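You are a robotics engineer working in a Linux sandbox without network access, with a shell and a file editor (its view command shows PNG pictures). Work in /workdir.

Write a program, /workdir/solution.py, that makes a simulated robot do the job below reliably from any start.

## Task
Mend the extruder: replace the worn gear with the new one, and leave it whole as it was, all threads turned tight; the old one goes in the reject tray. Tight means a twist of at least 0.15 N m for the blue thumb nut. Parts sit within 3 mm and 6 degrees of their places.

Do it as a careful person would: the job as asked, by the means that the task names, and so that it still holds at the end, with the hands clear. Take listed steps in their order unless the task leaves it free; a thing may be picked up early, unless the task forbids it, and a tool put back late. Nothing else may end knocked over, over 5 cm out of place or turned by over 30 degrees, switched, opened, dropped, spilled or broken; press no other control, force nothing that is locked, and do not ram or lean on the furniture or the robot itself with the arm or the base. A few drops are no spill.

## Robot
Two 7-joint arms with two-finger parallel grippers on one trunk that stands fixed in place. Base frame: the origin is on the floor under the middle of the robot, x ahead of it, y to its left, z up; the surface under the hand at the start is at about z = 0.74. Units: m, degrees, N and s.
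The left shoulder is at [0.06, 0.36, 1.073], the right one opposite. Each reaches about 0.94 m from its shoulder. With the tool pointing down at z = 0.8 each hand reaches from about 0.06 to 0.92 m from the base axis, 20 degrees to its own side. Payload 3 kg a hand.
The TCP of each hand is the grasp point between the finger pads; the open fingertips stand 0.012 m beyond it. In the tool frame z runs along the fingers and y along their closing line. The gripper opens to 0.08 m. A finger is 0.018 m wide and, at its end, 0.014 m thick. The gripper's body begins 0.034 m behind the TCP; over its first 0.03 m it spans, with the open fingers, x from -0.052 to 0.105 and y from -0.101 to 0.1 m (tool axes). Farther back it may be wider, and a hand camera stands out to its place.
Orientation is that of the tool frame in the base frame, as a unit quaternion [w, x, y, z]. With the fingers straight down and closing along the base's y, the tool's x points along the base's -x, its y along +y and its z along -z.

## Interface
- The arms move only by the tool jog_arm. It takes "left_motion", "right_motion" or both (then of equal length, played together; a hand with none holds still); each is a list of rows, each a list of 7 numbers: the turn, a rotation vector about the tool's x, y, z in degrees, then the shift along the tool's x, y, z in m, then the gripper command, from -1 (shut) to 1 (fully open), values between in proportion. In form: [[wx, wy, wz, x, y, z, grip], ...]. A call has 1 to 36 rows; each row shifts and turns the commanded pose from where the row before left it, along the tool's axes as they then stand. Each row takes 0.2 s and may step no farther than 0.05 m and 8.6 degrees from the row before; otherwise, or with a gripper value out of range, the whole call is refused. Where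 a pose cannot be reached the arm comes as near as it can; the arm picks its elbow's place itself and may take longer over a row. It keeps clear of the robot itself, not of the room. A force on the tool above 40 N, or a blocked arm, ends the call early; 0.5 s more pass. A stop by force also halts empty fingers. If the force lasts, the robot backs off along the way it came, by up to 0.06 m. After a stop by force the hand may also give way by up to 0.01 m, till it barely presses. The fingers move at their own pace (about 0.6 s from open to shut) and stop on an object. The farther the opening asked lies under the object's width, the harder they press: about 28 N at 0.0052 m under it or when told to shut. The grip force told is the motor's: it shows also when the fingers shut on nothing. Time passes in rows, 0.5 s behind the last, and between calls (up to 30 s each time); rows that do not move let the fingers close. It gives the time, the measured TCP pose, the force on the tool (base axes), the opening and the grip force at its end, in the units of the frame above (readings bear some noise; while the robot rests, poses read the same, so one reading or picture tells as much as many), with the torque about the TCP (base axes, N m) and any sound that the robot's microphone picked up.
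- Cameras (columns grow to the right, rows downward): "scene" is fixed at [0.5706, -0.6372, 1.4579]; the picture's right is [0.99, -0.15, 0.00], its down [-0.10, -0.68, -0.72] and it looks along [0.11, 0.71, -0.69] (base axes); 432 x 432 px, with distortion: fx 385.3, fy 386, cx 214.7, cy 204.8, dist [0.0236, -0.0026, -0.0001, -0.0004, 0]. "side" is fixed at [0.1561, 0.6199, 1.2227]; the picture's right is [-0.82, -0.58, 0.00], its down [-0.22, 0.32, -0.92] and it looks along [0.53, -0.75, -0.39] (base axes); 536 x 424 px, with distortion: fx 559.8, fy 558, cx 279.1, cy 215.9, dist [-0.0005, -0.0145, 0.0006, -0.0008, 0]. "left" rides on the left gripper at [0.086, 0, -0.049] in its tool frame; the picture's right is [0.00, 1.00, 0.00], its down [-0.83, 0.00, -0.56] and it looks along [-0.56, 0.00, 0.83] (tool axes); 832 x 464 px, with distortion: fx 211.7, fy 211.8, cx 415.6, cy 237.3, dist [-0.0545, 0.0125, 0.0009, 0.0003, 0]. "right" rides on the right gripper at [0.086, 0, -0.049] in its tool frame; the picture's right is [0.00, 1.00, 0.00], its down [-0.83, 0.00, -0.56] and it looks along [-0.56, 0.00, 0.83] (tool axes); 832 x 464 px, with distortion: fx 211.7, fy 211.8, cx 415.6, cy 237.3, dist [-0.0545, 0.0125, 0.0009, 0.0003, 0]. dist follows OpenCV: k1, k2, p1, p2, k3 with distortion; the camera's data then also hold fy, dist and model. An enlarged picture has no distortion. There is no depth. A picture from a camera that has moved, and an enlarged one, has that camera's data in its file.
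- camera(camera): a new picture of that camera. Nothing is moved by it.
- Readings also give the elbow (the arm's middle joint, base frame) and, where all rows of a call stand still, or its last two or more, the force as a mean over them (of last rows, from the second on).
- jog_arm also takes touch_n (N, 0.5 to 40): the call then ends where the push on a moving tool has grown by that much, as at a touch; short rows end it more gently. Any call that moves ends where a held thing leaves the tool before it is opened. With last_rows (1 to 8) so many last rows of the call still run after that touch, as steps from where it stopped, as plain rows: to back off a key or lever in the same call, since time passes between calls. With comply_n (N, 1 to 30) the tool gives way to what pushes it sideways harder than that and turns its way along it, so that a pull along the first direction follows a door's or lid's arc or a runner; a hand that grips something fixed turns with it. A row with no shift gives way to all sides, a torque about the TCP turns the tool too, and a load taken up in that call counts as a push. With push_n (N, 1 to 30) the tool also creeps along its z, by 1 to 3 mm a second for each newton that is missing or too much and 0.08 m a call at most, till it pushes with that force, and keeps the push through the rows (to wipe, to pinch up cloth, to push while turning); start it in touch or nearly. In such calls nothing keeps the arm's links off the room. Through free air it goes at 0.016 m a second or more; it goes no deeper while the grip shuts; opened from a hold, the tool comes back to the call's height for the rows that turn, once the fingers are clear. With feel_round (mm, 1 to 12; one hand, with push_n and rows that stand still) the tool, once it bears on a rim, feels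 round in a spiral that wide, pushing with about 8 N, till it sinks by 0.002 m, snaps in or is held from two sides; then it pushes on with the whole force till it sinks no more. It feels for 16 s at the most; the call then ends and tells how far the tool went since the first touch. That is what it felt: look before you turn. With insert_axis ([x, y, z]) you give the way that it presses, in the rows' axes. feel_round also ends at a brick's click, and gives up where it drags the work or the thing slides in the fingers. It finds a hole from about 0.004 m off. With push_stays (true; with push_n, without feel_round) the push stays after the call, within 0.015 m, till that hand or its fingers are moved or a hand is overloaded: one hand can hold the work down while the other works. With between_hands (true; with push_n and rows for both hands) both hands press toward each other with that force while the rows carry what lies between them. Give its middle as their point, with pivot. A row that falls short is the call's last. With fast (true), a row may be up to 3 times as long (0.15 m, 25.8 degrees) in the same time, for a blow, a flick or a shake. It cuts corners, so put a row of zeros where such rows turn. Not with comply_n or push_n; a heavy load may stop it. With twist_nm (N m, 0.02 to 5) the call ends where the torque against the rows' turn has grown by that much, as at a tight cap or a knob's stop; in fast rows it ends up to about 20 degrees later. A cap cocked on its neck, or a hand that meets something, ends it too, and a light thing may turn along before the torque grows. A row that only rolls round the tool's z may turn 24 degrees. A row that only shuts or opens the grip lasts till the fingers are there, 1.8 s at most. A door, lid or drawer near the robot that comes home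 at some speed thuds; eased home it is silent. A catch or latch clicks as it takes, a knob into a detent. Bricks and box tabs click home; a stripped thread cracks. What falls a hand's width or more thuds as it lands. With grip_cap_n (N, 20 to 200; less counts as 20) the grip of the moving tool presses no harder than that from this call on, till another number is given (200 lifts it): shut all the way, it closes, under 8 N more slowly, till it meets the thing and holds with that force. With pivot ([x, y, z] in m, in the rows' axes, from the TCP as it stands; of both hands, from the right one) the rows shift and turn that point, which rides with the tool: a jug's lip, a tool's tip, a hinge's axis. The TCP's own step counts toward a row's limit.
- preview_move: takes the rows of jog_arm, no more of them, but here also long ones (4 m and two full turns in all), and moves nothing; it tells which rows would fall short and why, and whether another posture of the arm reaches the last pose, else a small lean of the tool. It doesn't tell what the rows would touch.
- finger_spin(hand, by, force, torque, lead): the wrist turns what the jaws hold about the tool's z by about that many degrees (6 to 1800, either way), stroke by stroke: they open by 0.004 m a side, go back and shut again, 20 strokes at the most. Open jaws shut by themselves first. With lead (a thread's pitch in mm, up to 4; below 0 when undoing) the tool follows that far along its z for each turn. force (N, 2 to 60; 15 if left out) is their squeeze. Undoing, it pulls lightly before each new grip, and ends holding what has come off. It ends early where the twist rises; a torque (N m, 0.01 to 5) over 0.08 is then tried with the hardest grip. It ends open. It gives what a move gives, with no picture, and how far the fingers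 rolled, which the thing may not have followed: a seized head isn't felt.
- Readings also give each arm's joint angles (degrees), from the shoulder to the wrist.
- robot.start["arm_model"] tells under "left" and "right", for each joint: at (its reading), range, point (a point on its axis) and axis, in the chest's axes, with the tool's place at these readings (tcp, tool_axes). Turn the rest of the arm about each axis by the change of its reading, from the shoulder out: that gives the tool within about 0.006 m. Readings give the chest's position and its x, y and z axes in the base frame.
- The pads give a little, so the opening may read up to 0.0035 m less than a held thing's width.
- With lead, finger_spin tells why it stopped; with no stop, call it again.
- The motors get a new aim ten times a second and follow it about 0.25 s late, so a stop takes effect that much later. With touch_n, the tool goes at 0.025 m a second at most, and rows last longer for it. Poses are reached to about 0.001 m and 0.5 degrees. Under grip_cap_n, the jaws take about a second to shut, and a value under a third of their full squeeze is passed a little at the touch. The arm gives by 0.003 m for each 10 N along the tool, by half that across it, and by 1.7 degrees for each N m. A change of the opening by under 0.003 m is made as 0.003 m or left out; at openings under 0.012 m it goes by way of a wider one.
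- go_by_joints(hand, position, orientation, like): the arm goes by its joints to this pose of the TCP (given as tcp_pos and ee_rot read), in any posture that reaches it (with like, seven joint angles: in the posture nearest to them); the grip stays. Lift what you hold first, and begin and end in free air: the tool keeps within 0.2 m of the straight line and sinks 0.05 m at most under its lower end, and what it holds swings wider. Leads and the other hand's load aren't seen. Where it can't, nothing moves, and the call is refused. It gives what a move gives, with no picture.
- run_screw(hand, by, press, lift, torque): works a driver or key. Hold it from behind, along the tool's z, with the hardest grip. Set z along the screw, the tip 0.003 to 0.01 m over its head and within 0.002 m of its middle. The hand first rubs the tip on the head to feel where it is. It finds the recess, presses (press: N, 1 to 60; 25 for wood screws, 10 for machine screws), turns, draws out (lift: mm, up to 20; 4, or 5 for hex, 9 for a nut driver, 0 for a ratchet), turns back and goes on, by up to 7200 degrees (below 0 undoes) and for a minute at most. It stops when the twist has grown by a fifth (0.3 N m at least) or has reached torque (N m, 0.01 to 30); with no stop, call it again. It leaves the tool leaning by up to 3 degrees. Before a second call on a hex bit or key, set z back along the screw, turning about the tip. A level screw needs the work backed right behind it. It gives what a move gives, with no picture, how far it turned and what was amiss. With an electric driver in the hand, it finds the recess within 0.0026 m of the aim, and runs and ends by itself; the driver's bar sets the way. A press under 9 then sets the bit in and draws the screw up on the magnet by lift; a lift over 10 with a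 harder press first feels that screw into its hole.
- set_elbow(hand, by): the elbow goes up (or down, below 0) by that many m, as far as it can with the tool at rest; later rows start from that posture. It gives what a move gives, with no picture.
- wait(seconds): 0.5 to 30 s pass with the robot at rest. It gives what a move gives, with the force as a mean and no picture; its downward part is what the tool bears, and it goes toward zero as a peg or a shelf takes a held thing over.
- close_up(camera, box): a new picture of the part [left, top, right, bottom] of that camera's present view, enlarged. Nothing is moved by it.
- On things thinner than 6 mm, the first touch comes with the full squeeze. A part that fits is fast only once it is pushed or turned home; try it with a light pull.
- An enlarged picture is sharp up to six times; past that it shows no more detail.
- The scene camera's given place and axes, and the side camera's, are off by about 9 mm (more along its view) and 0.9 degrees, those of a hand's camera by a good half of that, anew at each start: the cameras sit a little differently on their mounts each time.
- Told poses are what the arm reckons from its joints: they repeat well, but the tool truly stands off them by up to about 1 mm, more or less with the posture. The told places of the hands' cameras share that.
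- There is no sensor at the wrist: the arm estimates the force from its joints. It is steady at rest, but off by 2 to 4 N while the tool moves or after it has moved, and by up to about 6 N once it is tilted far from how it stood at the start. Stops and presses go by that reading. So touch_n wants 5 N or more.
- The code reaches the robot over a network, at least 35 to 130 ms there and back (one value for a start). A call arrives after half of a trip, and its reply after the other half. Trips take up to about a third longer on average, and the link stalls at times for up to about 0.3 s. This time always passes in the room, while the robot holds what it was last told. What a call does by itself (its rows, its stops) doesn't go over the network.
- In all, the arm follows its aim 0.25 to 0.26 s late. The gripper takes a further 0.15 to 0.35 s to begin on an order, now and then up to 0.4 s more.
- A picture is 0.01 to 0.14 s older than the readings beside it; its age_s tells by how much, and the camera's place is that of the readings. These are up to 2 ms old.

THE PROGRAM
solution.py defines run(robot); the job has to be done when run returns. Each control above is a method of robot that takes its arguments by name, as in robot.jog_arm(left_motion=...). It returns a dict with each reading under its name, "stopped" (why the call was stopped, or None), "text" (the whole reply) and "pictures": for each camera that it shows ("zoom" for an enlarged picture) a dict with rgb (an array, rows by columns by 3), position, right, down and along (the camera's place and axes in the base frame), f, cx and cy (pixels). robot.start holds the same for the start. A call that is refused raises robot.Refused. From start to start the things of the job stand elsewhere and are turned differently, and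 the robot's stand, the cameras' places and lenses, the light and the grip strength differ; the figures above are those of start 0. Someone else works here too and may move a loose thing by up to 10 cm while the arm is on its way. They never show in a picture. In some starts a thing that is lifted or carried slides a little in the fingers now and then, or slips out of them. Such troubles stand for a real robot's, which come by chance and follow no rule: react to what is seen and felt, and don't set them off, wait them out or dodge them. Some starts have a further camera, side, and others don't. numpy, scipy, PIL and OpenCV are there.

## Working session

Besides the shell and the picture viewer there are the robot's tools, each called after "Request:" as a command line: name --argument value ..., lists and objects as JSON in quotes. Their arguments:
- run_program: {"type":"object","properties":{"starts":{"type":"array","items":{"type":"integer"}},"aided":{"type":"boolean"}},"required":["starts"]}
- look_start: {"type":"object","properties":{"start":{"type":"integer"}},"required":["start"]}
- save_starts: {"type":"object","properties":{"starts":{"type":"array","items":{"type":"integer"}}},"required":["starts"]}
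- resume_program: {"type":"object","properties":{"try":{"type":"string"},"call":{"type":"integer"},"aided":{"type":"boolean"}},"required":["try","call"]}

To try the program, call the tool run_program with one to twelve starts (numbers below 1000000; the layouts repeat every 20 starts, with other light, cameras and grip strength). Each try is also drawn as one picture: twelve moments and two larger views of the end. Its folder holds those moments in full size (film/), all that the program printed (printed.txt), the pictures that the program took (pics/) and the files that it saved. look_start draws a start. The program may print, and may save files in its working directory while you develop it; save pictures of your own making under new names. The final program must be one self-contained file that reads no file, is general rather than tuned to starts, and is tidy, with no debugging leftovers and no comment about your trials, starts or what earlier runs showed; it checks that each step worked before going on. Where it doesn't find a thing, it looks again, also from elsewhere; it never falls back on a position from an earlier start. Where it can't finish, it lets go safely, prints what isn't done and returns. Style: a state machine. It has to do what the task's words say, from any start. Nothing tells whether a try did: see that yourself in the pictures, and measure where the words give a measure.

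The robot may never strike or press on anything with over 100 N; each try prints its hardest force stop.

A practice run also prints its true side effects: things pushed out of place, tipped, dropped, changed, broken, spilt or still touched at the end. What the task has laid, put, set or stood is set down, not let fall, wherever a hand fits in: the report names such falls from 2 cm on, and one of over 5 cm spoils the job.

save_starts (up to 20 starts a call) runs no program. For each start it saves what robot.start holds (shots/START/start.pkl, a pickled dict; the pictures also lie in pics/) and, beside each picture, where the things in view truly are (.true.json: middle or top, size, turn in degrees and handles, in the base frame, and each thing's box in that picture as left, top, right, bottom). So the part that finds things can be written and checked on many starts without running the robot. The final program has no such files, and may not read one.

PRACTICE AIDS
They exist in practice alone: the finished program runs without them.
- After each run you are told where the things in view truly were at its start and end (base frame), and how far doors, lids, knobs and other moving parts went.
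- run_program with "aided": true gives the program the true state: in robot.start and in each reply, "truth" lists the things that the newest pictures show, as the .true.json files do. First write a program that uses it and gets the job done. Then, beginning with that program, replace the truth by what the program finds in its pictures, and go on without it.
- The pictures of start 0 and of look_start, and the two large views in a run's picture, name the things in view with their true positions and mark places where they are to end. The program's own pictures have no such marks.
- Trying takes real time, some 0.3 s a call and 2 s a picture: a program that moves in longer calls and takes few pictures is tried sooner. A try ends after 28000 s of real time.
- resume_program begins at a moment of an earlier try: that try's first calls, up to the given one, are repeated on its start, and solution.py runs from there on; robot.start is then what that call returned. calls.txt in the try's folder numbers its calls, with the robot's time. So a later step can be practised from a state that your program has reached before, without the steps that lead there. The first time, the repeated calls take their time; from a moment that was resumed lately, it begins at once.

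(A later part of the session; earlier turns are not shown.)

```bash
cd /workdir; ls; wc -l src/*; cat build.sh; cat src/1_geom.py
```

```text
__pycache__
build.sh
bundle.py
dev.py
ds.py
ed.py
ex1.py
ex2.py
ex3.py
geom_old.py
lg.sh
lib0.py
mont.py
my
pics
pmodel.py
rp.py
runs
shots
sm.py
smoke.py
solution.py
src
src_015
start0
t1.py
t2.py
t3.py
t4.py
t5.py
tr.py
u1.py
u2.py
u3.py
u4.py
v1.py
v2.py
v3.py
v4.py
v5.py
v6.py
v7.py
v8.py
   453 src/1_geom.py
   204 src/2_hand.py
   261 src/3_bench.py
   704 src/4_job.py
   139 src/9_debug.py
   265 src/geom.py
    31 src/x_drop.py
    48 src/x_drop2.py
    36 src/x_drop3.py
    30 src/x_probe.py
  2171 total
#!/bin/bash
cd /workdir
if [ "$1" = final ]; then cat src/[1-4]_*.py > solution.py; else cat src/[1-4]_*.py src/9_debug.py $2 > solution.py; fi
python3 -m py_compile solution.py && wc -l solution.py
"""Replace the worn gear of an extruder and leave the extruder whole.

The hand cameras are calibrated on the fingers and the extruder. Things are found by laying the outlines of
simple solid models on the edges in the pictures. A state machine moves one part at a time and checks each move.
"""
from contextlib import suppress
from enum import Enum, auto
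from functools import lru_cache

import cv2
import numpy as np
from scipy.spatial.transform import Rotation

MM = 1e-3
TABLE = 0.74  # about the height of the table top


# ---------------------------------------------------------------- poses

def unit(v):
    return v / np.maximum(np.linalg.norm(v, axis=-1, keepdims=True), 1e-12)


def pose(shift=(0, 0, 0), turn=(0, 0, 0)):
    """A 4 x 4 transform from a shift and a rotation vector in degrees."""
    m = np.eye(4)
    m[:3, :3] = cv2.Rodrigues(np.radians(np.asarray(turn, float)))[0]
    m[:3, 3] = shift
    return m


def upright(position, yaw):
    return pose(position, (0, 0, yaw))


def raised(m, height):
    return pose((0, 0, height)) @ m


def nudged(m, x):
    """The pose shifted by x[:3] and turned by x[3:], in its own axes."""
    return m @ pose(x[:3], x[3:])


def turned(m, turn):
    """The pose turned where it is, by a rotation vector in the base's axes."""
    return nudged(m, (0, 0, 0, *(np.asarray(turn) @ m[:3, :3])))


def apply(m, points):
    return np.asarray(points) @ m[:3, :3].T + m[:3, 3]


def inverse(m):
    out = np.eye(4)
    out[:3, :3] = m[:3, :3].T
    out[:3, 3] = -m[:3, 3] @ m[:3, :3]
    return out


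def turn_of(m):
    return Rotation.from_matrix(m[:3, :3]).as_rotvec(degrees=True)


def heading(m):
    return np.degrees(np.arctan2(m[1, 0] - m[0, 1], m[0, 0] + m[1, 1]))


def azimuth(v):
    return np.degrees(np.arctan2(v[1], v[0]))


def tilt(m):
    return np.degrees(np.arccos(np.clip(m[2, 2], -1, 1)))


def pitch_of(m):
    """The part of the tilt that is about the y axis."""
    return np.degrees(np.arctan2(m[0, 2], m[2, 2]))


def leaned(m, angle):
    return m @ pose(turn=(0, angle, 0))


def apart(a, b):
    return np.linalg.norm(a[:3, 3] - b[:3, 3])


def is_near(a, b, distance, degrees):
    return apart(a, b) < distance and np.linalg.norm(turn_of(inverse(a) @ b)) < degrees


def wrap(angle, about=0, period=360):
    """The equivalent of the angle that is nearest to another."""
    return about + (angle - about + period / 2) % period - period / 2


def steps(limit, pitch):
    count = int(limit / pitch + 1e-6)
    return np.arange(-count, count + 1) * pitch


def grid(xs, ys, zs=(0,)):
    return np.stack(np.meshgrid(xs, ys, zs, indexing='ij'), -1).reshape(-1, 3).astype(float)


def square(limit, pitch):
    """Level shifts of up to a limit, pitch apart."""
    return grid(steps(limit, pitch), steps(limit, pitch))


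# ---------------------------------------------------------------- solids

# A tint is a mix of R, G and B that is higher on a solid than beside it.
RED, BLUE, YELLOW = (1, -0.5, -0.5), (-0.9, -0.1, 1), (0.7, 0.3, -1)
LIGHT, DARK, ANY = (0.4, 0.4, 0.4), (-0.4, -0.4, -0.4), (0, 0, 0)
BULK = (ANY, 0)  # the look of a solid that hides and obstructs but is not looked for


class Solid:
    """A convex solid, given as a stack of polygons (mm), with points spread along its edges."""

    def __init__(self, rings, tint=ANY, weight=1.0):
        rings = np.asarray(rings, float) * MM
        ahead = np.roll(rings, -1, axis=1)
        along = ahead - rings
        sides = unit(np.cross(along[:-1] + along[1:], np.diff(rings, axis=0)))
        caps = unit(np.cross(along[[0, -1], 0], along[[0, -1], 1])) * [[-1], [1]]
        faces = np.concatenate([[caps[0] + 0 * rings[0]], sides, [caps[1] + 0 * rings[0]]])
        start, end, one, two = (np.concatenate([a.reshape(-1, 3), b.reshape(-1, 3)]) for a, b in (
            (rings, rings[:-1]), (ahead, rings[1:]), (faces[:-1], sides), (faces[1:], np.roll(sides, 1, axis=1))))
        counts = np.maximum(1, np.round(np.linalg.norm(end - start, axis=1) / (1.7 * MM))).astype(int)
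        edge = np.repeat(np.arange(len(counts)), counts if weight else 0)
        share = (np.arange(len(edge)) - np.searchsorted(edge, edge) + 0.5) / counts[edge]
        self.points = start[edge] + share[:, None] * (end - start)[edge]
        self.tangents, self.one, self.two = unit(end - start)[edge], one[edge], two[edge]
        self.tints = np.tile(np.array(tint, float), (len(edge), 1))
        self.weights = np.full(len(edge), weight, float)
        self.corners = rings.reshape(-1, 3)
        normals = np.concatenate([caps, sides.reshape(-1, 3)])
        self.planes = np.column_stack([normals, -(normals @ self.corners.T).max(axis=1)])


def rectangle(x, y, z):
    """x and y are ranges; a single number stands for plus and minus that."""
    (x0, x1), (y0, y1) = ((-v, v) if np.isscalar(v) else sorted(v) for v in (x, y))
    return [(x0, y0, z), (x1, y0, z), (x1, y1, z), (x0, y1, z)]


def box(x, y, z, *look):
    return Solid([rectangle(x, y, level) for level in z], *look)


def lathe(profile, *look, x=0, facets=24):
    """A round solid from its (radius, height) pairs."""
    angles = np.arange(facets) * 2 * np.pi / facets
    circle = np.column_stack([np.cos(angles), np.sin(angles), 0 * angles]) * (1 + (np.pi / facets) ** 2 / 2)
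    return Solid([circle * radius + [x, 0, height] for radius, height in profile], *look)


def disc(radius, height, *look, **layout):
    """A round mark, or the mouth of a hole, on a top or bottom face."""
    return lathe([(radius, height - 0.01), (radius, height + 0.01)], *look, **layout)


class Shape:
    """A rigid thing made of convex solids."""

    def __init__(self, *solids):
        self.solids = solids
        for name in ('points', 'tangents', 'one', 'two', 'tints', 'weights', 'corners', 'planes'):
            setattr(self, name, np.concatenate([getattr(s, name) for s in solids]))
        self.first_planes = np.cumsum([0] + [len(s.planes) for s in solids[:-1]])
        self.skin = np.concatenate([self.corners, self.points[::3]])

    def hides(self, points, eye, margin):
        """Which of the points lie behind or in the shape, grown by margin, as seen from the eye."""
        near = self.planes[:, :3] @ points.T + self.planes[:, 3:] - margin
        far = (self.planes[:, :3] @ eye + self.planes[:, 3] - margin)[:, None]
        crossing = near / np.where(near == far, 1e-12, near - far)
        enter = np.maximum.reduceat(np.where(near > 0, np.where(far > 0, 2, crossing), 0), self.first_planes)
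        leave = np.minimum.reduceat(np.where(far > 0, crossing, 1), self.first_planes)
        return (enter < leave).any(axis=0)

    def distance(self, points):
        """About how far each point is from the shape; below 0 inside."""
        heights = self.planes[:, :3] @ points.T + self.planes[:, 3:]
        return np.maximum.reduceat(heights, self.first_planes).min(axis=0)

    def bottom(self, at):
        """The height of the lowest point of the shape at a pose."""
        return apply(at, self.corners)[:, 2].min()


def gap(one, one_at, two, two_at):
    """About the distance between two placed shapes; below 0 where they overlap."""
    between = inverse(one_at) @ two_at
    return min(one.distance(apply(between, two.skin)).min(), two.distance(apply(inverse(between), one.skin)).min())


# ---------------------------------------------------------------- the things' shapes (mm)

# The origin of the extruder, the tray and the board is at the level of the board's top; x is their long axis.
STUD = 46
EXTRUDER = Shape(
    box(69.8, 44.8, (0, 8.7), DARK, 0.5), box(21, 21, (8.7, 49), *BULK), box(57.6, 22.9, (49, 54), RED),
    lathe([(3.75, 54), (3.75, 101.9), (2.55, 103.1)], ANY, 2, facets=16),
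    *[lathe([(7, 54), (7, 78)], *BULK, x=x, facets=12) for x in (STUD, -STUD)],
    *[lathe([(2.95, 78), (2.95, 90.6), (1.95, 91.6)], x=x, facets=12) for x in (STUD, -STUD)])
PLATE_TOP, COVER_TOP = 54 * MM, 86 * MM
TRAY_FLOOR, BOARD_THICKNESS = 4 * MM, 8 * MM
TRAY = Shape(box(47.5, 38.3, (0, TRAY_FLOOR / MM), *BULK),
             *[box((s * 45.5, s * 49.6), 39.9, (0, 24.3), ANY) for s in (1, -1)],
             *[box(49.6, (s * 36, s * 39.9), (0, 24.3), ANY) for s in (1, -1)])
TRAY_OUTLINE = Shape(Solid([rectangle(47.5, 38.3, 1.3), rectangle(49.6, 39.9, 24.3)], RED))
BOARD = Shape(box(370, 145, (-BOARD_THICKNESS / MM, 0), *BULK))
BOARD_OUTLINE = Shape(box(370, 145, (-1, 0), BLUE))

# The origin of a part is its middle.
NEW_GEAR = Shape(lathe([(8.3, -7.85), (9.5, -6.6), (9.5, -1.5)], YELLOW),
                 lathe([(9, -1.5), (9, 7.25), (8.4, 7.85)], YELLOW), *[disc(4.1, z, ANY, 0.5) for z in (7.85, -7.85)])
WORN_GEAR = Shape(lathe([(9.5, -7.5), (9.5, -0.6)], BLUE), lathe([(9, -0.6), (9, 7.6), (8.5, 8.3)]),
                  *[disc(5, z, DARK, 0.5) for z in (8.3, -7.5)])
BEARING = Shape(lathe([(10.4, -3.5), (10.8, -3.1), (10.8, 3.35), (10.4, 3.75)]),
                disc(9.2, 3.75, DARK), disc(6.2, 3.77, LIGHT))
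COVER = Shape(box(57.9, 17.85, (-4, 3.8)), disc(4.7, 3.8, facets=16),
              *[disc(3.6, 3.8, x=x, facets=16) for x in (STUD, -STUD)])
NUT = Shape(lathe([(7.2, -7), (11.8, -4), (11.8, 6), (9.7, 7.2)], BLUE, 0.5), disc(5.9, 7.2, YELLOW, 2),
            disc(7.2, -7, LIGHT), disc(3.3, -7.02, DARK))
WHEEL = Shape(lathe([(8.2, -7), (14.9, -4.8), (14.4, 5.9), (13.4, 7)], YELLOW), disc(4.3, -7, DARK, 2))
UPSIDE_DOWN = pose(turn=(0, 180, 0))

# A hand's frame is the tool's, turned so that z points up from the TCP and the camera is towards -x.
TOOL = np.diag([-1.0, 1.0, -1.0, 1.0])
FINGERTIP = 12 * MM


def finger_bulk(opening):
    half = opening / 2 / MM
    return [solid for s in (1, -1) for solid in (
        box(9, (s * half, s * (half + 14)), (-FINGERTIP / MM, 6), *BULK),
        Solid([rectangle(9, (s * (half + 8), s * (half + 16)), 6),
               rectangle(9, (s * (half + 24), s * (half + 36)), 34)], *BULK))]


@lru_cache(maxsize=None)
def hand_bulk(opening):
    """The room that a hand, its camera and its wrist take up."""
    return Shape(*finger_bulk(opening), box(52, 101, (34, 120)), box((-105, -52), 28, (34, 120)),
                 box((-60, 52), 60, (120, 270)))


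@lru_cache(maxsize=None)
def hand_outline(opening):
    """What the camera sees of its own hand: the dark pads, the fingers behind them and the palm."""
    half = opening / 2 / MM
    pads = [solid for s in (1, -1) for solid in (
        box(8.57, (s * (half + 1), s * (half + 9.39)), (-9.25, 6.09), DARK),
        box(9.07, (s * (half - 0.3), s * (half + 2.5)), (-9.75, 6.59), *BULK),
        box(8.47, (s * (half + 9.39), s * (half + 14)), (-9.25, 6.09), *BULK))]
    return Shape(*pads, *finger_bulk(opening)[1::2], box(32, 101, (34, 90), *BULK))


# ---------------------------------------------------------------- finding outlines in pictures

class View:
    """An undistorted picture, and the hand that took it as it then stood."""

    def __init__(self, picture, hand):
        self.rgb = np.asarray(picture['rgb'], np.float32)
        self.f, self.centre = picture['f'], np.array([picture['cx'], picture['cy']])
        self.size = np.array(self.rgb.shape[1::-1])
        self.hand, self.hand_pose, self.fingers = hand, hand.pose, hand_outline(round(hand.opening, 4))
        self.softened = {}

    @property
    def camera(self):
        return self.hand_pose @ self.hand.mount

    def pixels(self, points):
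        """Where points, given in the camera's frame, fall in the picture."""
        return self.f * points[..., :2] / np.maximum(points[..., 2:], 1e-3) + self.centre

    def shows(self, pixels):
        return ((pixels > 3) & (pixels < self.size - 4)).all(axis=-1)

    def soft(self, width):
        if width not in self.softened:
            self.softened[width] = cv2.GaussianBlur(self.rgb, (0, 0), width)
        return self.softened[width]

    def ripple(self, at, radius, height):
        """How much the brightness varies from tooth to gap on the near side of a ring round a part."""
        eye = apply(inverse(at), self.camera[:3, 3])
        angles = np.radians(azimuth(eye) + steps(60, 1.5))
        ring = np.column_stack([radius * np.cos(angles), radius * np.sin(angles), height + 0 * angles])
        colours = sample(self.soft(0.75), self.pixels(apply(inverse(self.camera) @ at, ring))[None])[0]
        levels = np.log(colours.sum(axis=1) + 30)
        return np.median(abs(levels[10:] - 2 * levels[5:-5] + levels[:-10]))

    def arrange(self, shape, at, others, camera=None):
        """A placed shape and the placed shapes that may hide it, in the camera's frame."""
        back = inverse(self.camera if camera is None else camera)
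        blockers = list(others) + ([] if shape is self.fingers else [(self.fingers, self.hand_pose)])
        return self, shape, back @ at, [(other, back @ where) for other, where in blockers]


def sample(image, pixels):
    return cv2.remap(image, pixels.astype(np.float32), None, cv2.INTER_LINEAR, borderMode=cv2.BORDER_REPLICATE)


def outline(view, shape, seen, blockers):
    """The points of a shape's outline that the view shows, their outward normals in the picture, and their weights.

    The weights add up to 1, or to less where much of the outline is out of sight.
    """
    eye = inverse(seen)[:3, 3]
    rays = eye - shape.points
    index = np.flatnonzero((rays * shape.one).sum(1) * (rays * shape.two).sum(1) < 0)
    index = index[~shape.hides(shape.points[index], eye, -0.05 * MM)]
    whole = shape.weights[index].sum()
    points = apply(seen, shape.points[index])
    keep = view.shows(view.pixels(points)) & (points[:, 2] > 0.02)
    for other, where in blockers:
        back = inverse(where)
        keep[keep] = ~other.hides(apply(back, points[keep]), back[:3, 3], 0.5 * MM)
    index = index[keep]
    normals = np.cross(shape.tangents[index], rays[index])
    normals *= np.sign((normals * (shape.one + shape.two)[index]).sum(1))[:, None]
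    weights = shape.weights[index]
    return index, unit((normals @ seen[:3, :3].T)[:, :2]), weights / max(weights.sum(), 0.5 * whole, 1)


def falloff(change, tints, leniency=0.0):
    """How much each tint falls in a change of colour; without a tint, how large the change is."""
    size = 0.6 * np.linalg.norm(change, axis=-1)
    tinted = np.maximum(-np.einsum('nkc,nc->nk', change, tints), leniency * size)
    return np.where(tints.any(axis=1)[:, None], tinted, size)


class Match:
    """The edges in a picture that lie within reach (m) of a shape's outline."""

    def __init__(self, view, shape, seen, blockers, reach):
        index, self.normals, self.shares = outline(view, shape, seen, blockers)
        self.view, self.points, self.weights = view, shape.points[index], shape.weights[index]
        placed = apply(seen, self.points)
        pixels, self.scale = view.pixels(placed), placed[:, 2] / view.f
        self.edges, self.clarity = pixels, 0 * self.weights
        if len(index) == 0:
            return
        span = np.maximum(reach / self.scale, 2.0)[:, None]
        offsets = steps(span.max() + 4, 1)
        line = pixels[:, None] + offsets[:, None] * self.normals[:, None]
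        along = self.normals[:, None, ::-1] * [1.3, -1.3]
        colours = sum(sample(view.rgb, line + k * along) for k in (-1, 0, 1)) / 3
        slopes = cv2.filter2D(colours, -1, np.array([[-1, -3, -4, 0, 4, 3, 1]]) / 26)
        fall = falloff(slopes, shape.tints[index], 0.2)
        peaks = (fall >= np.roll(fall, 1, 1)) & (fall > np.roll(fall, -1, 1)) & (abs(offsets) <= span + 0.5)
        contrast = fall / (colours.mean(axis=2) + 30)
        merit = np.sqrt(np.clip(contrast, 0, 0.1)) * peaks * np.exp(-(offsets / span) ** 2)
        rows, best = np.arange(len(index)), merit.argmax(axis=1).clip(1, len(offsets) - 2)
        before, top, after = (fall[rows, best + k] for k in (-1, 0, 1))
        fraction = np.clip((after - before) / np.maximum(2 * (2 * top - before - after), 1e-6), -1, 1)
        self.edges = pixels + (offsets[best] + fraction)[:, None] * self.normals
        self.clarity = np.clip((contrast[rows, best] - 0.006) / 0.02, 0, 1) * (merit[rows, best] > 0)

    def misses(self, seen):
        """How far (m) the edges lie outside the outline at this pose."""
        return ((self.edges - self.view.pixels(apply(seen, self.points))) * self.normals).sum(1) * self.scale

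    def support(self, seen):
        """The share of the outline that lies on an edge."""
        close = abs(self.misses(seen)) < 0.5 * MM + 0.7 * self.scale
        return self.shares @ (self.clarity * close)


def adjust(layout, spread, reach):
    """Find the parameters that lay outlines on the edges within reach of them.

    layout(x) lists arranged shapes; spread tells about how far each parameter may stray from 0.
    Gives the parameters and the support of each outline.
    """
    spread = np.asarray(spread, float)
    free = np.flatnonzero(spread)
    x = np.zeros(len(spread))

    def misses(values):
        return np.concatenate([m.misses(item[2]) for m, item in zip(matches, layout(values))])

    for span in (reach, 0.7 * reach, 0.5 * reach, 1 * MM, 0.7 * MM):
        matches = [Match(*item, span) for item in layout(x)]
        miss = misses(x)
        slopes = np.column_stack([(misses(x + 1e-4 * np.diag(spread)[i]) - miss) / 1e-4 for i in free])
        trust = np.concatenate([m.weights * m.clarity / (0.6 * MM + m.scale) ** 2 for m in matches])
        blur = np.concatenate([0.15 * MM + 0.3 * m.scale for m in matches])
        step = np.zeros(len(free))
        for slack in span * np.array([1, 0.5, 0.3, 0.3]):
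            weighted = slopes.T * trust / (1 + ((miss + slopes @ step) / (blur + slack)) ** 2) ** 2
            step = -np.linalg.solve(weighted @ slopes + np.eye(len(free)), weighted @ miss + x[free] / spread[free])
        x[free] += step * spread[free]
    return x, [m.support(item[2]) for m, item in zip(matches, layout(x))]


def refine(views, shape, at, others, spread, reach=2.5 * MM, frame=np.eye(4)):
    """The pose near a given one that fits the views best, and its mean support.

    spread is that of the shifts along the frame's axes and of the turns about them.
    """
    arranged = [view.arrange(shape, at, others) for view in views]
    own_axes = np.kron(np.eye(2), at[:3, :3].T @ frame[:3, :3])
    x, supports = adjust(lambda x: [(v, s, nudged(seen, own_axes @ x), b) for v, s, seen, b in arranged], spread, reach)
    return nudged(at, own_axes @ x), np.mean(supports)


def scores(view, shape, seen, blockers, shifts, pitch):
    """How well an outline fits when moved by each of the shifts (camera's axes), which lie pitch apart."""
    index, normals, shares = outline(view, shape, seen, blockers)
    if len(index) == 0:
        return np.zeros(len(shifts))
    stride = 1 + len(index) // 100
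    index, normals, shares = index[::stride], normals[::stride], shares[::stride] * stride
    points = apply(seen, shape.points[index])
    width = max(0.75, round(2 * pitch * view.f / points[:, 2].mean()) / 4)
    soft, pixels = view.soft(width), view.pixels(points[:, None] + shifts)
    across = normals[:, None] * width
    along = across[..., ::-1] * [1, -1]
    inner, outer = sample(soft, pixels - across), sample(soft, pixels + across)
    askew = 0.3 * np.linalg.norm(sample(soft, pixels + along) - sample(soft, pixels - along), axis=-1)
    contrast = (falloff(outer - inner, shape.tints[index]) - askew) / ((inner + outer).mean(axis=2) / 2 + 30)
    return shares @ (np.clip(contrast / 0.12, 0, 1) * view.shows(pixels))


def search(view, members, starts, shifts, pitch, others=()):
    """For each start, the best of the shifts (base axes); as (score, pose), best first.

    members is a shape, or lists shapes with their poses in a common frame.
    """
    members = [(members, np.eye(4))] if isinstance(members, Shape) else members
    found, moves = [], shifts @ view.camera[:3, :3]
    for start in starts:
        placed = [(shape, start @ local) for shape, local in members]
        total = np.mean([scores(*view.arrange(*item, [p for p in placed if p is not item] + list(others)), moves, pitch)
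                         for item in placed], axis=0)
        found.append((total.max(), pose(shifts[total.argmax()]) @ start))
    return sorted(found, key=lambda item: -item[0])


def search_around(view, shape, starts, radius, pitch):
    """The same over a wide level area, tile by tile."""
    tiles = [pose(centre) @ start for centre in square(radius + 0.029, 0.06) for start in starts]
    return search(view, shape, tiles, square(0.03, pitch), pitch)
```

```bash
cd /workdir; cat src/2_hand.py
```

```text
# ---------------------------------------------------------------- hands

class Mishap(Exception):
    """A step went wrong in a way that another attempt may mend."""


class OutOfReach(Mishap):
    """The arm does not get to a pose."""


class GiveUp(Exception):
    """The job can't be finished."""


def split(m):
    """A hand's pose as its yaw and its lean, a rotation vector in the axes that the yaw leaves."""
    yaw = heading(m)
    return yaw, turn_of(pose(turn=(0, 0, -yaw)) @ m)


class Hand:
    """One arm with its gripper and camera."""

    TRAVEL, CARRY, CAREFUL, CREEP = 0.04, 0.025, 0.005, 0.002  # m for each row of 0.2 s
    WIDE_OPEN = 0.08

    def __init__(self, robot, side, yaws, home_yaw, turns):
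        self.robot, self.side = robot, side
        self.yaws, self.home_yaw = yaws, home_yaw  # the range of its yaw, and the yaw at which it usually works
        self.turns = turns  # the turns from that yaw at which it looks at things from different sides
        self.reading = robot.start
        self.asked = self.WIDE_OPEN
        self.load = None
        self.calibrated = False
        self.easy_posture = self.read('joint angles')
        self.shoulder = np.add(robot.start['chest position'], robot.start['arm_model'][side]['point'][0])
        picture = robot.start['pictures'][side]
        camera = np.eye(4)
        camera[:3] = np.column_stack([picture[key] for key in ('right', 'down', 'along', 'position')])
        camera[:3, :3] = Rotation.from_matrix(camera[:3, :3]).as_matrix()
        self.mount = inverse(self.pose) @ camera
        self.lens = np.array([[picture['f'], 0, picture['cx']], [0, picture['f'], picture['cy']], [0, 0, 1]])
        self.distortion = np.array(picture.get('dist', [0] * 5), float)
        self.picture_size = np.array(np.shape(picture['rgb'])[1::-1])

    def read(self, name):
        return np.array(self.reading[f'{self.side}_{name}'], float)

    @property
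    def pose(self):
        m = pose(self.read('tcp_pos'))
        m[:3, :3] = Rotation.from_quat(np.roll(self.read('ee_rot'), -1)).as_matrix()
        return m @ TOOL

    @property
    def position(self):
        return self.read('tcp_pos')

    @property
    def opening(self):
        return float(self.read('opening'))

    @property
    def push(self):
        """The upward force on the hand."""
        return self.read('wrist_force')[2]

    @property
    def twist(self):
        """The torque on the hand about the vertical."""
        return self.read('moment')[2]

    @property
    def contorted(self):
        """Whether the upper arm has rolled so far that the wrist is short of room to turn."""
        return abs(self.read('joint angles')[2]) > 45

    def unwound(self, yaw):
        return wrap(yaw, np.mean(self.yaws))

    @property
    def yaw(self):
        return self.unwound(heading(self.pose))

    def can_turn_to(self, yaw):
        return self.yaws[0] <= self.unwound(yaw) <= self.yaws[1]

    def is_at(self, target, tolerance, degrees):
        return is_near(self.pose, target, tolerance, degrees)

    def within_reach(self, at):
        """The nearest pose to this one at which the arm is neither stretched nor folded."""
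        out = (at[:3, 3] - self.shoulder) * [1, 1, 0]
        return pose(unit(out) * np.clip(np.linalg.norm(out), 0.34, 0.76) - out) @ at

    def heard(self, sound):
        return any('heard' in line and sound in line for line in self.reading['text'].splitlines())

    def row(self, step=np.eye(4)):
        """The row for a step in the hand's own axes."""
        step = TOOL @ step @ TOOL
        return [float(v) for v in (*turn_of(step), *step[:3, 3], 2 * self.asked / self.WIDE_OPEN - 1)]

    def play(self, rows, **options):
        """Run rows. Tells whether a stop that the options ask for ended them."""
        for first in range(0, len(rows), 36):
            try:
                self.reading = self.robot.jog_arm(**{f'{self.side}_motion': rows[first:first + 36]}, **options)
            except self.robot.Refused as refusal:
                raise Mishap(f'a move was refused: {refusal}')
            stopped = self.reading['stopped']
            if self.load and ('left the tool' in (stopped or '') or self.opening < 0.25 * self.load.width):
                part, self.load = self.load, None
                part.lose()
                raise Mishap(f'the {part.name} slipped from the fingers')
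            if stopped and not options:
                raise Mishap(f'the {self.side} hand was {stopped}')
            if stopped:
                return True
        return False

    def path(self, target, pace):
        start = self.pose
        (yaw0, lean0), (yaw1, lean1) = split(start), split(target)
        a = np.array([*start[:3, 3], self.unwound(yaw0), *lean0])
        b = np.array([*target[:3, 3], self.unwound(yaw1), *lean1])
        count = int(max(apart(start, target) / pace, np.linalg.norm((b - a)[3:]) / 7.5)) + 1
        poses = [upright(v[:3], v[3]) @ pose(turn=v[4:]) for v in np.linspace(a, b, count + 1)]
        return [self.row(inverse(here) @ there) for here, there in zip(poses, poses[1:])]

    def go(self, target, pace=None):
        """Go straight to a pose through free air."""
        pace = pace or (self.CARRY if self.load else self.TRAVEL)
        for slowing in (1, 2, 4):
            self.play(self.path(target, pace / slowing) + [self.row()])
            if self.is_at(target, 6 * MM, 4):
                return
        raise OutOfReach(f'the {self.side} hand does not get to its aim')

    def reach(self, target, tolerance=0.4 * MM, degrees=0.5):
        """Take out what is left of the error after a move."""
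        for _ in range(3):
            if self.is_at(target, tolerance, degrees):
                return
            self.go(target, self.CAREFUL)
        if not self.is_at(target, 2 * MM, 2):
            raise OutOfReach(f'the {self.side} hand does not get to its aim')

    def feel(self, target, force=8, pace=CAREFUL):
        """Go slowly to a pose. Tells whether a touch ended the move before."""
        return self.play(self.path(target, pace), touch_n=force)

    def approach(self, target):
        """Go slowly to a pose that should be free."""
        if self.feel(target, 10):
            raise Mishap(f'the {self.side} hand met something on its way')

    def shift(self, height, pace=CREEP):
        """Move the hand's aim up or down, whatever it bears on."""
        count = int(np.ceil(abs(height) / pace))
        self.play([self.row(pose(self.pose[2, :3] * height / count))] * count)

    def straighten(self):
        """Take up an easy posture at the same place, which has to be well up in free air."""
        try:
            self.reading = self.robot.go_by_joints(hand=self.side, position=self.position.tolist(),
                                                   orientation=[0, 0, 1, 0], like=self.easy_posture.tolist())
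        except self.robot.Refused as refusal:
            print(f'The {self.side} arm keeps its posture: {refusal}')

    def grip(self, opening):
        self.asked = min(opening, self.WIDE_OPEN)
        self.play([self.row()])

    def holds(self, part):
        return -4 * MM < self.opening - part.width < 2 * MM

    def close_on(self, part):
        self.grip(0)
        if not self.holds(part):
            raise Mishap(f'the fingers did not close on the {part.name}')

    def rolling(self, angle, climb=0.0, about=(0, 0, 0)):
        """Rows that turn the hand about its z through a point of its own, and raise it meanwhile."""
        count = max(1, int(np.ceil(abs(angle) / 24)))
        step = upright(about, angle / count) @ pose(self.pose[2, :3] * climb / count - about)
        return [[0.0, 0.0, float(-angle / count)] + self.row(step)[3:]] * count

    def look(self, points=None, margin=0.01):
        """A picture of the whole view, or one enlarged to take in the points (base frame) and a margin."""
        low, high = np.zeros(2), self.picture_size
        if points is not None:
            seen = apply(inverse(self.pose @ self.mount), points)
            seen[:, 2] = np.maximum(seen[:, 2], 0.4 * np.linalg.norm(seen, axis=1))
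            pixels = cv2.projectPoints(seen, np.zeros(3), np.zeros(3), self.lens, self.distortion)[0][:, 0]
            border = margin * self.lens[0, 0] / seen[:, 2].mean()
            low, high = np.clip([pixels.min(0) - border, pixels.max(0) + border], 0, self.picture_size)
            half = np.maximum((high - low) / 2, self.picture_size / 12)
            middle = np.clip((low + high) / 2, half, self.picture_size - half)
            low, high = middle - half, middle + half
        reply = self.robot.close_up(camera=self.side, box=[int(round(v)) for v in (*low, *high)])
        return View(reply['pictures']['zoom'], self)
```

```bash
cd /workdir; cat src/3_bench.py
```

```text
# ---------------------------------------------------------------- what is known about the bench

GRIP_LEANS = (0, -12, 20, -24, 44)  # about the hand's y; with these the fingertips are still its lowest points
RELEASE_LEANS = (-34, 44)


class Thing:
    """A shape at a pose, which may ride on another thing or on a hand."""

    def __init__(self, name, shape):
        self.name, self.shape = name, shape
        self.carrier, self.local, self.known = None, np.eye(4), False

    @property
    def pose(self):
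        return self.local if self.carrier is None else self.carrier.pose @ self.local

    @property
    def position(self):
        return self.pose[:3, 3]

    def put(self, at, carrier=None):
        self.carrier, self.local, self.known = carrier, at if carrier is None else inverse(carrier.pose) @ at, True

    def lose(self):
        self.put(self.pose)
        self.known = False

    def corners(self):
        return apply(self.pose, self.shape.corners)


class Part(Thing):
    """A part of the extruder. Lengths are in mm: its width in the fingers and its height, how far over its middle
    the TCP holds it, the middle's place on the extruder, and the height of the top of the pin that it goes on.
    """

    def __init__(self, name, shape, width, height, hold, seat, pin_top, fixing=None, yaw=0, period=30, flat=False):
        super().__init__(name, shape)
        self.width, self.height, self.hold = width * MM, height * MM, hold * MM
        self.seat = upright(np.array(seat) * MM, yaw)
        self.entry = (pin_top + height / 2 - seat[2]) * MM  # the height over the seat at which it meets the pin
        self.fixing = fixing
        self.period = period  # turns by this angle leave its outline as it is
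        self.round = period < 180
        self.flat = flat  # it is the same either way up, and does not stay on its edge
        self.clear_opening = self.width + 0.014
        self.room = hand_bulk(self.clear_opening)  # what the hand takes up as it comes for the part

    def ways_to_lie(self):
        if not self.round:
            return [upright((0, 0, 0), yaw) for yaw in range(0, 180, 6)]
        toppled = [UPSIDE_DOWN] + [leaned(upright((0, 0, 0), yaw), 90) for yaw in range(0, 360, 45)]
        return [np.eye(4)] + ([] if self.flat else toppled)

    def has_heading(self, at):
        """Whether a turn about the vertical changes the part's outline at this pose."""
        return not self.round or 15 < tilt(at) < 165

    def ways_to_hold(self):
        """The hand's poses at which the fingers close squarely on the loose part, just clear of what it lies on."""
        at = self.pose
        along = at[:3, 2 if self.round and self.has_heading(at) else 0]
        for yaw in azimuth(along) + np.arange(0, 360, 180 if self.has_heading(at) else self.period):
            for lean in GRIP_LEANS:
                hold = leaned(upright(self.position, yaw), lean)
                usual = self.hold if lean == 0 and tilt(at) < 15 else 0
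                yield raised(hold, max(usual, self.shape.bottom(at) + 1 * MM - self.room.bottom(hold)))

    def sits_well(self):
        """Whether the part sits so squarely in the fingers that it can be fitted."""
        x, y, z = self.local[:3, 3]
        square_enough = tilt(self.local) < (3 if self.fixing == 'thread' else 6)
        return square_enough and np.hypot(x, y) < 3 * MM and -4 * MM < z + self.hold < 1.2 * MM

    def resting(self, at, floor):
        """The pose moved up or down till the part rests on a floor."""
        return raised(at, floor - self.shape.bottom(at))

    def release_pose(self, local, point, yaw, lean):
        """The hand's pose at a yaw and a lean that has the part over a point, and it or the hand down at its level."""
        hold = leaned(upright((0, 0, 0), yaw), lean)
        bottom = min(self.shape.bottom(hold @ local), self.room.bottom(hold))
        return pose(point - [*(hold @ local)[:2, 3], bottom]) @ hold


class Bench:
    """The things on the board, where they were last seen, and where the board was seen to be bare."""

    CELL = 2 * MM

    def __init__(self):
        self.extruder, self.tray, self.board = Thing('extruder', EXTRUDER), Thing('tray', TRAY), Thing('board', BOARD)
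        self.worn_gear = Part('worn gear', WORN_GEAR, 18, 16, 12.5, (0, 0, 62), 103)
        self.new_gear = Part('new gear', NEW_GEAR, 18, 16, 12.5, (0, 0, 62), 103)
        self.bearing = Part('bearing', BEARING, 22, 7, 9.5, (0, 0, 73.5), 103, flat=True)
        self.cover = Part('cover', COVER, 36, 8, 9, (0, 0, 82), 103, period=180, flat=True)
        self.nuts = [Part('thumb nut', NUT, 24, 14, 7.5, (x, 0, 93), 91.3, 'thread') for x in (-STUD, STUD)]
        self.wheel = Part('feed wheel', WHEEL, 30, 14, 6, (0, 0, 100), 103, 'push fit', yaw=15)
        self.fitted = [self.worn_gear, self.bearing, self.cover, *self.nuts, self.wheel]
        for part in self.fitted:
            part.put(part.seat, self.extruder)
        self.parts = self.fitted + [self.new_gear]
        xs, ys = (steps(half, self.CELL) for half in BOARD.corners.max(axis=0)[:2])
        self.cells = grid(xs, ys).reshape(len(xs), len(ys), 3)
        self.bare = np.zeros(self.cells.shape[:2], bool)
        self.cluttered = self.bare.copy()

    @property
    def level(self):
        """The height of the board's top."""
        return self.extruder.position[2] if self.extruder.known else TABLE + BOARD_THICKNESS

    def placed(self, *skipped):
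        """The shapes and poses of the things on the board, but for some."""
        return [(t.shape, t.pose) for t in (self.extruder, self.tray, *self.parts) if t.known and t not in skipped]

    def assembly(self):
        return [self.extruder] + [part for part in self.parts if part.known and part.carrier is self.extruder]

    def assembly_members(self):
        """The shapes that show of the extruder, with their poses in its frame."""
        parts = self.assembly()[1:]
        if self.cover in parts:
            parts = [part for part in parts if part.seat[2, 3] >= self.cover.seat[2, 3]]
        return [(EXTRUDER, np.eye(4))] + [(part.shape, part.local) for part in parts]

    def is_in_tray(self, part):
        offset = apply(inverse(self.tray.pose), part.position)
        return part.known and part.carrier is None and (abs(offset) < TRAY.corners.max(axis=0)).all()

    def settled(self, part, at):
        """The nearest pose in which a loose part lies steadily on the level face under it."""
        plumb = at[:3, 3] - np.outer(np.arange(0, 0.1, 0.5 * MM), (0, 0, 1))
        floor = self.level - BOARD_THICKNESS
        for shape, where in self.placed(part) + [(BOARD, self.board.pose)]:
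            floor = plumb[shape.distance(apply(inverse(where), plumb)) < 0.25 * MM, 2].max(initial=floor)
        angle = 0 if part.flat else 90 * round(tilt(at) / 90)
        return part.resting(leaned(upright(at[:3, 3], azimuth(at[:3, 2 if angle == 90 else 0])), angle), floor)

    def is_vacant(self, part, at):
        """Whether a part at this pose would be clear of the other known things."""
        return all(gap(part.shape, at, *other) > -3 * MM for other in self.placed(part))

    def places_to_search(self, part):
        """Points all over the board, beside it and on the extruder; those near where the part last was come first."""
        places = [(*part.position[:2], self.level), *apply(self.board.pose, grid(steps(0.3, 0.15), steps(0.15, 0.15))),
                  *(self.extruder.position + [0, 0, top] for top in (PLATE_TOP, COVER_TOP))]
        return sorted(np.array(places), key=lambda place: np.linalg.norm((place - part.position)[:2]))

    def locate(self, views, part, near):
        """The pose of a loose part near a point, however it lies, that fits two views best; and its support."""
        first, second = views
        shape, others = part.shape, self.placed(part)
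        ways = [pose(near) @ way for way in part.ways_to_lie()]
        guesses = [at for _, at in search(first, shape, ways, square(12 * MM, 2 * MM), 2 * MM)[:4]]
        tipped = [turned(guesses[0], turn) for turn in grid(steps(45, 15), steps(45, 15), steps(4, 4))]
        guesses += [at for _, at in search(first, shape, tipped, square(4 * MM, 1.3 * MM), 1.3 * MM)[:2]]
        fits = []
        for at in guesses:
            free = [3 * MM] * 3 + [8] * 3
            at, _ = refine([first], shape, at, [], free)
            line_of_sight = np.outer(steps(0.03, 1 * MM), unit(at[:3, 3] - first.camera[:3, 3]))
            _, at = search(second, shape, [at], line_of_sight, 1.5 * MM)[0]
            for reach in (2.5 * MM, 1.5 * MM):
                at, support = refine(views, shape, at, others, free, reach)
            fits.append((at, support - 0.1))
            for lying in [at] + ([] if part.flat else [at @ UPSIDE_DOWN]):
                steady = [2 * MM, 2 * MM, 0.3 * MM, 0, 0, 5 * part.has_heading(at)]
                fits.append(refine(views, shape, self.settled(part, lying), others, steady))
        at, support = max(fits, key=lambda fit: fit[1])
        if part is self.new_gear and second.ripple(at, 9.2 * MM, 4 * MM) > second.ripple(at, 9.2 * MM, -4 * MM):
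            at = at @ UPSIDE_DOWN  # its ends differ by the teeth alone, which belong at the bottom
        return at, support * self.is_vacant(part, at)

    def note_clutter(self, view):
        """Note where a view shows bare board, and where it shows sharp edges that belong to no known thing."""
        back = inverse(view.camera)
        seen = apply(back @ self.board.pose, self.cells)
        pixels, per_mm = view.pixels(seen), MM * view.f / (view.camera[2, 3] - self.level)
        covered = np.zeros(view.rgb.shape[:2], np.uint8)
        for shape, at in self.placed() + [(view.fingers, view.hand_pose)]:
            for solid in shape.solids:
                corners = apply(back @ at, solid.corners)
                corners = view.pixels(corners[corners[:, 2] > 0.002]).astype(np.int32)
                if len(corners) > 2:
                    cv2.fillConvexPoly(covered, cv2.convexHull(corners), 255)
        sharp = abs(np.log((view.soft(1.0) + 20) / (view.soft(2.5) + 20))).mean(axis=2) > 0.04
        sharp = cv2.morphologyEx(sharp.astype(np.uint8) * 255, cv2.MORPH_OPEN, np.ones((2, 2), np.uint8))
        covered, sharp = (sample(cv2.dilate(mask, np.ones((2 * int(by * per_mm) + 3,) * 2, np.uint8)), pixels) > 0
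                          for mask, by in ((covered, 4), (sharp, 1)))
        fresh = view.shows(pixels) & ~covered & (seen[..., 2] > 0.02) & (np.linalg.norm(seen, axis=-1) < 0.36)
        self.bare[fresh], self.cluttered[fresh] = ~sharp[fresh], sharp[fresh]

    def under(self, shape, at, margin):
        """The board's cells that a placed shape stands on or comes low over."""
        points = apply(inverse(at) @ self.board.pose, self.cells + [0, 0, 6 * MM])
        near = np.linalg.norm(points, axis=-1) < np.linalg.norm(shape.corners, axis=1).max() + 2 * margin
        near[near] = shape.distance(points[near]) < margin
        return near

    def footprint(self, part, at, hold, margin):
        """The board's cells that a part at a pose and the hand round it need."""
        return self.under(part.shape, at, margin) | self.under(part.room, hold, margin)

    def clearance(self, part, hold):
        """How near the hand comes to a known thing on its way down to hold a part."""
        near = [(shape, at) for shape, at in self.placed(part) if apart(at, hold) < 0.35]
        lifts = np.arange(0, 0.07, 0.02)
        return min([1] + [gap(part.room, raised(hold, lift), *item) for item in near for lift in lifts])

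    def overhang(self, hand_pose):
        """How far the hand juts out over the board's far edge, behind which other things stand."""
        across = self.board.pose[:3, 1] * np.sign(self.board.pose[0, 1])
        corners = apply(hand_pose, hand_bulk(Hand.WIDE_OPEN).corners) - self.board.position
        return max(0.0, (corners @ across).max() - BOARD.corners[:, 1].max())

    def has_room(self, part, hold, margin):
        """Whether the held part and the hand have bare board at this pose of the hand."""
        needed = self.footprint(part, hold @ part.local, hold, margin)
        return self.bare[needed].all() and self.clearance(part, hold) > margin

    def parking_pose(self, part, hand):
        """The hand's pose for setting the held part down, as upright as the hand can lean it.

        Where the board allows it, this leaves room to take up the other parts and to set the cover down. Parts go
        near the extruder; one that is held at a slant goes farther out, where the hand can lean either way.
        """
        taken = ~self.bare
        for other in self.parts:
            if other.known and other.carrier is None:
                taken |= self.footprint(other, other.pose, raised(other.pose, other.hold), 0.005)
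        if self.cover.carrier is self.extruder:
            local = pose((0, 0, -self.cover.hold))
            reserved = self.pose_among(taken, self.cover, local, 0, hand, 0.37)
            if reserved is not None:
                taken |= self.footprint(self.cover, reserved @ local, reserved, 0.005)
        lean = np.clip(-pitch_of(part.local), *RELEASE_LEANS)
        distance = 0.3 if tilt(part.local) > 15 else 0
        poses = (self.pose_among(cells, part, part.local, share * lean, hand, distance)
                 for share in (1, 0.7, 0) for cells in (taken, ~self.bare))
        return next((hold for hold in poses if hold is not None), None)

    def pose_among(self, taken, part, local, lean, hand, distance):
        """The pose for setting a part down clear of the taken cells, about so far to the hand's side of the extruder."""
        yaw = wrap(heading(self.board.pose), hand.home_yaw, 180) + heading(part.seat)
        middle = part.release_pose(local, self.board.position, yaw, lean)
        needed = self.footprint(part, middle @ local, middle, 0.007).astype(np.float32)
        rim = min(taken.shape) // 2
        crowded = cv2.filter2D(np.pad(taken, rim, constant_values=True).astype(np.float32), -1, needed)
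        spots = apply(self.board.pose, self.cells[::3, ::3][crowded[rim:-rim:3, rim:-rim:3] < 0.5])
        x, y, _ = (spots - self.extruder.position).T
        cramped = np.maximum(0, 0.44 - np.linalg.norm((spots - hand.shoulder)[:, :2], axis=1))
        for i in np.argsort(abs(abs(y) - distance) + 0.2 * abs(x) + cramped):
            hold = pose(spots[i] - self.board.position) @ middle
            if y[i] * np.sign(hand.shoulder[1]) > 0.125 and self.overhang(hold) < 0.02 \
                    and self.clearance(part, hold) > 0.01:
                return hold
        return None
```

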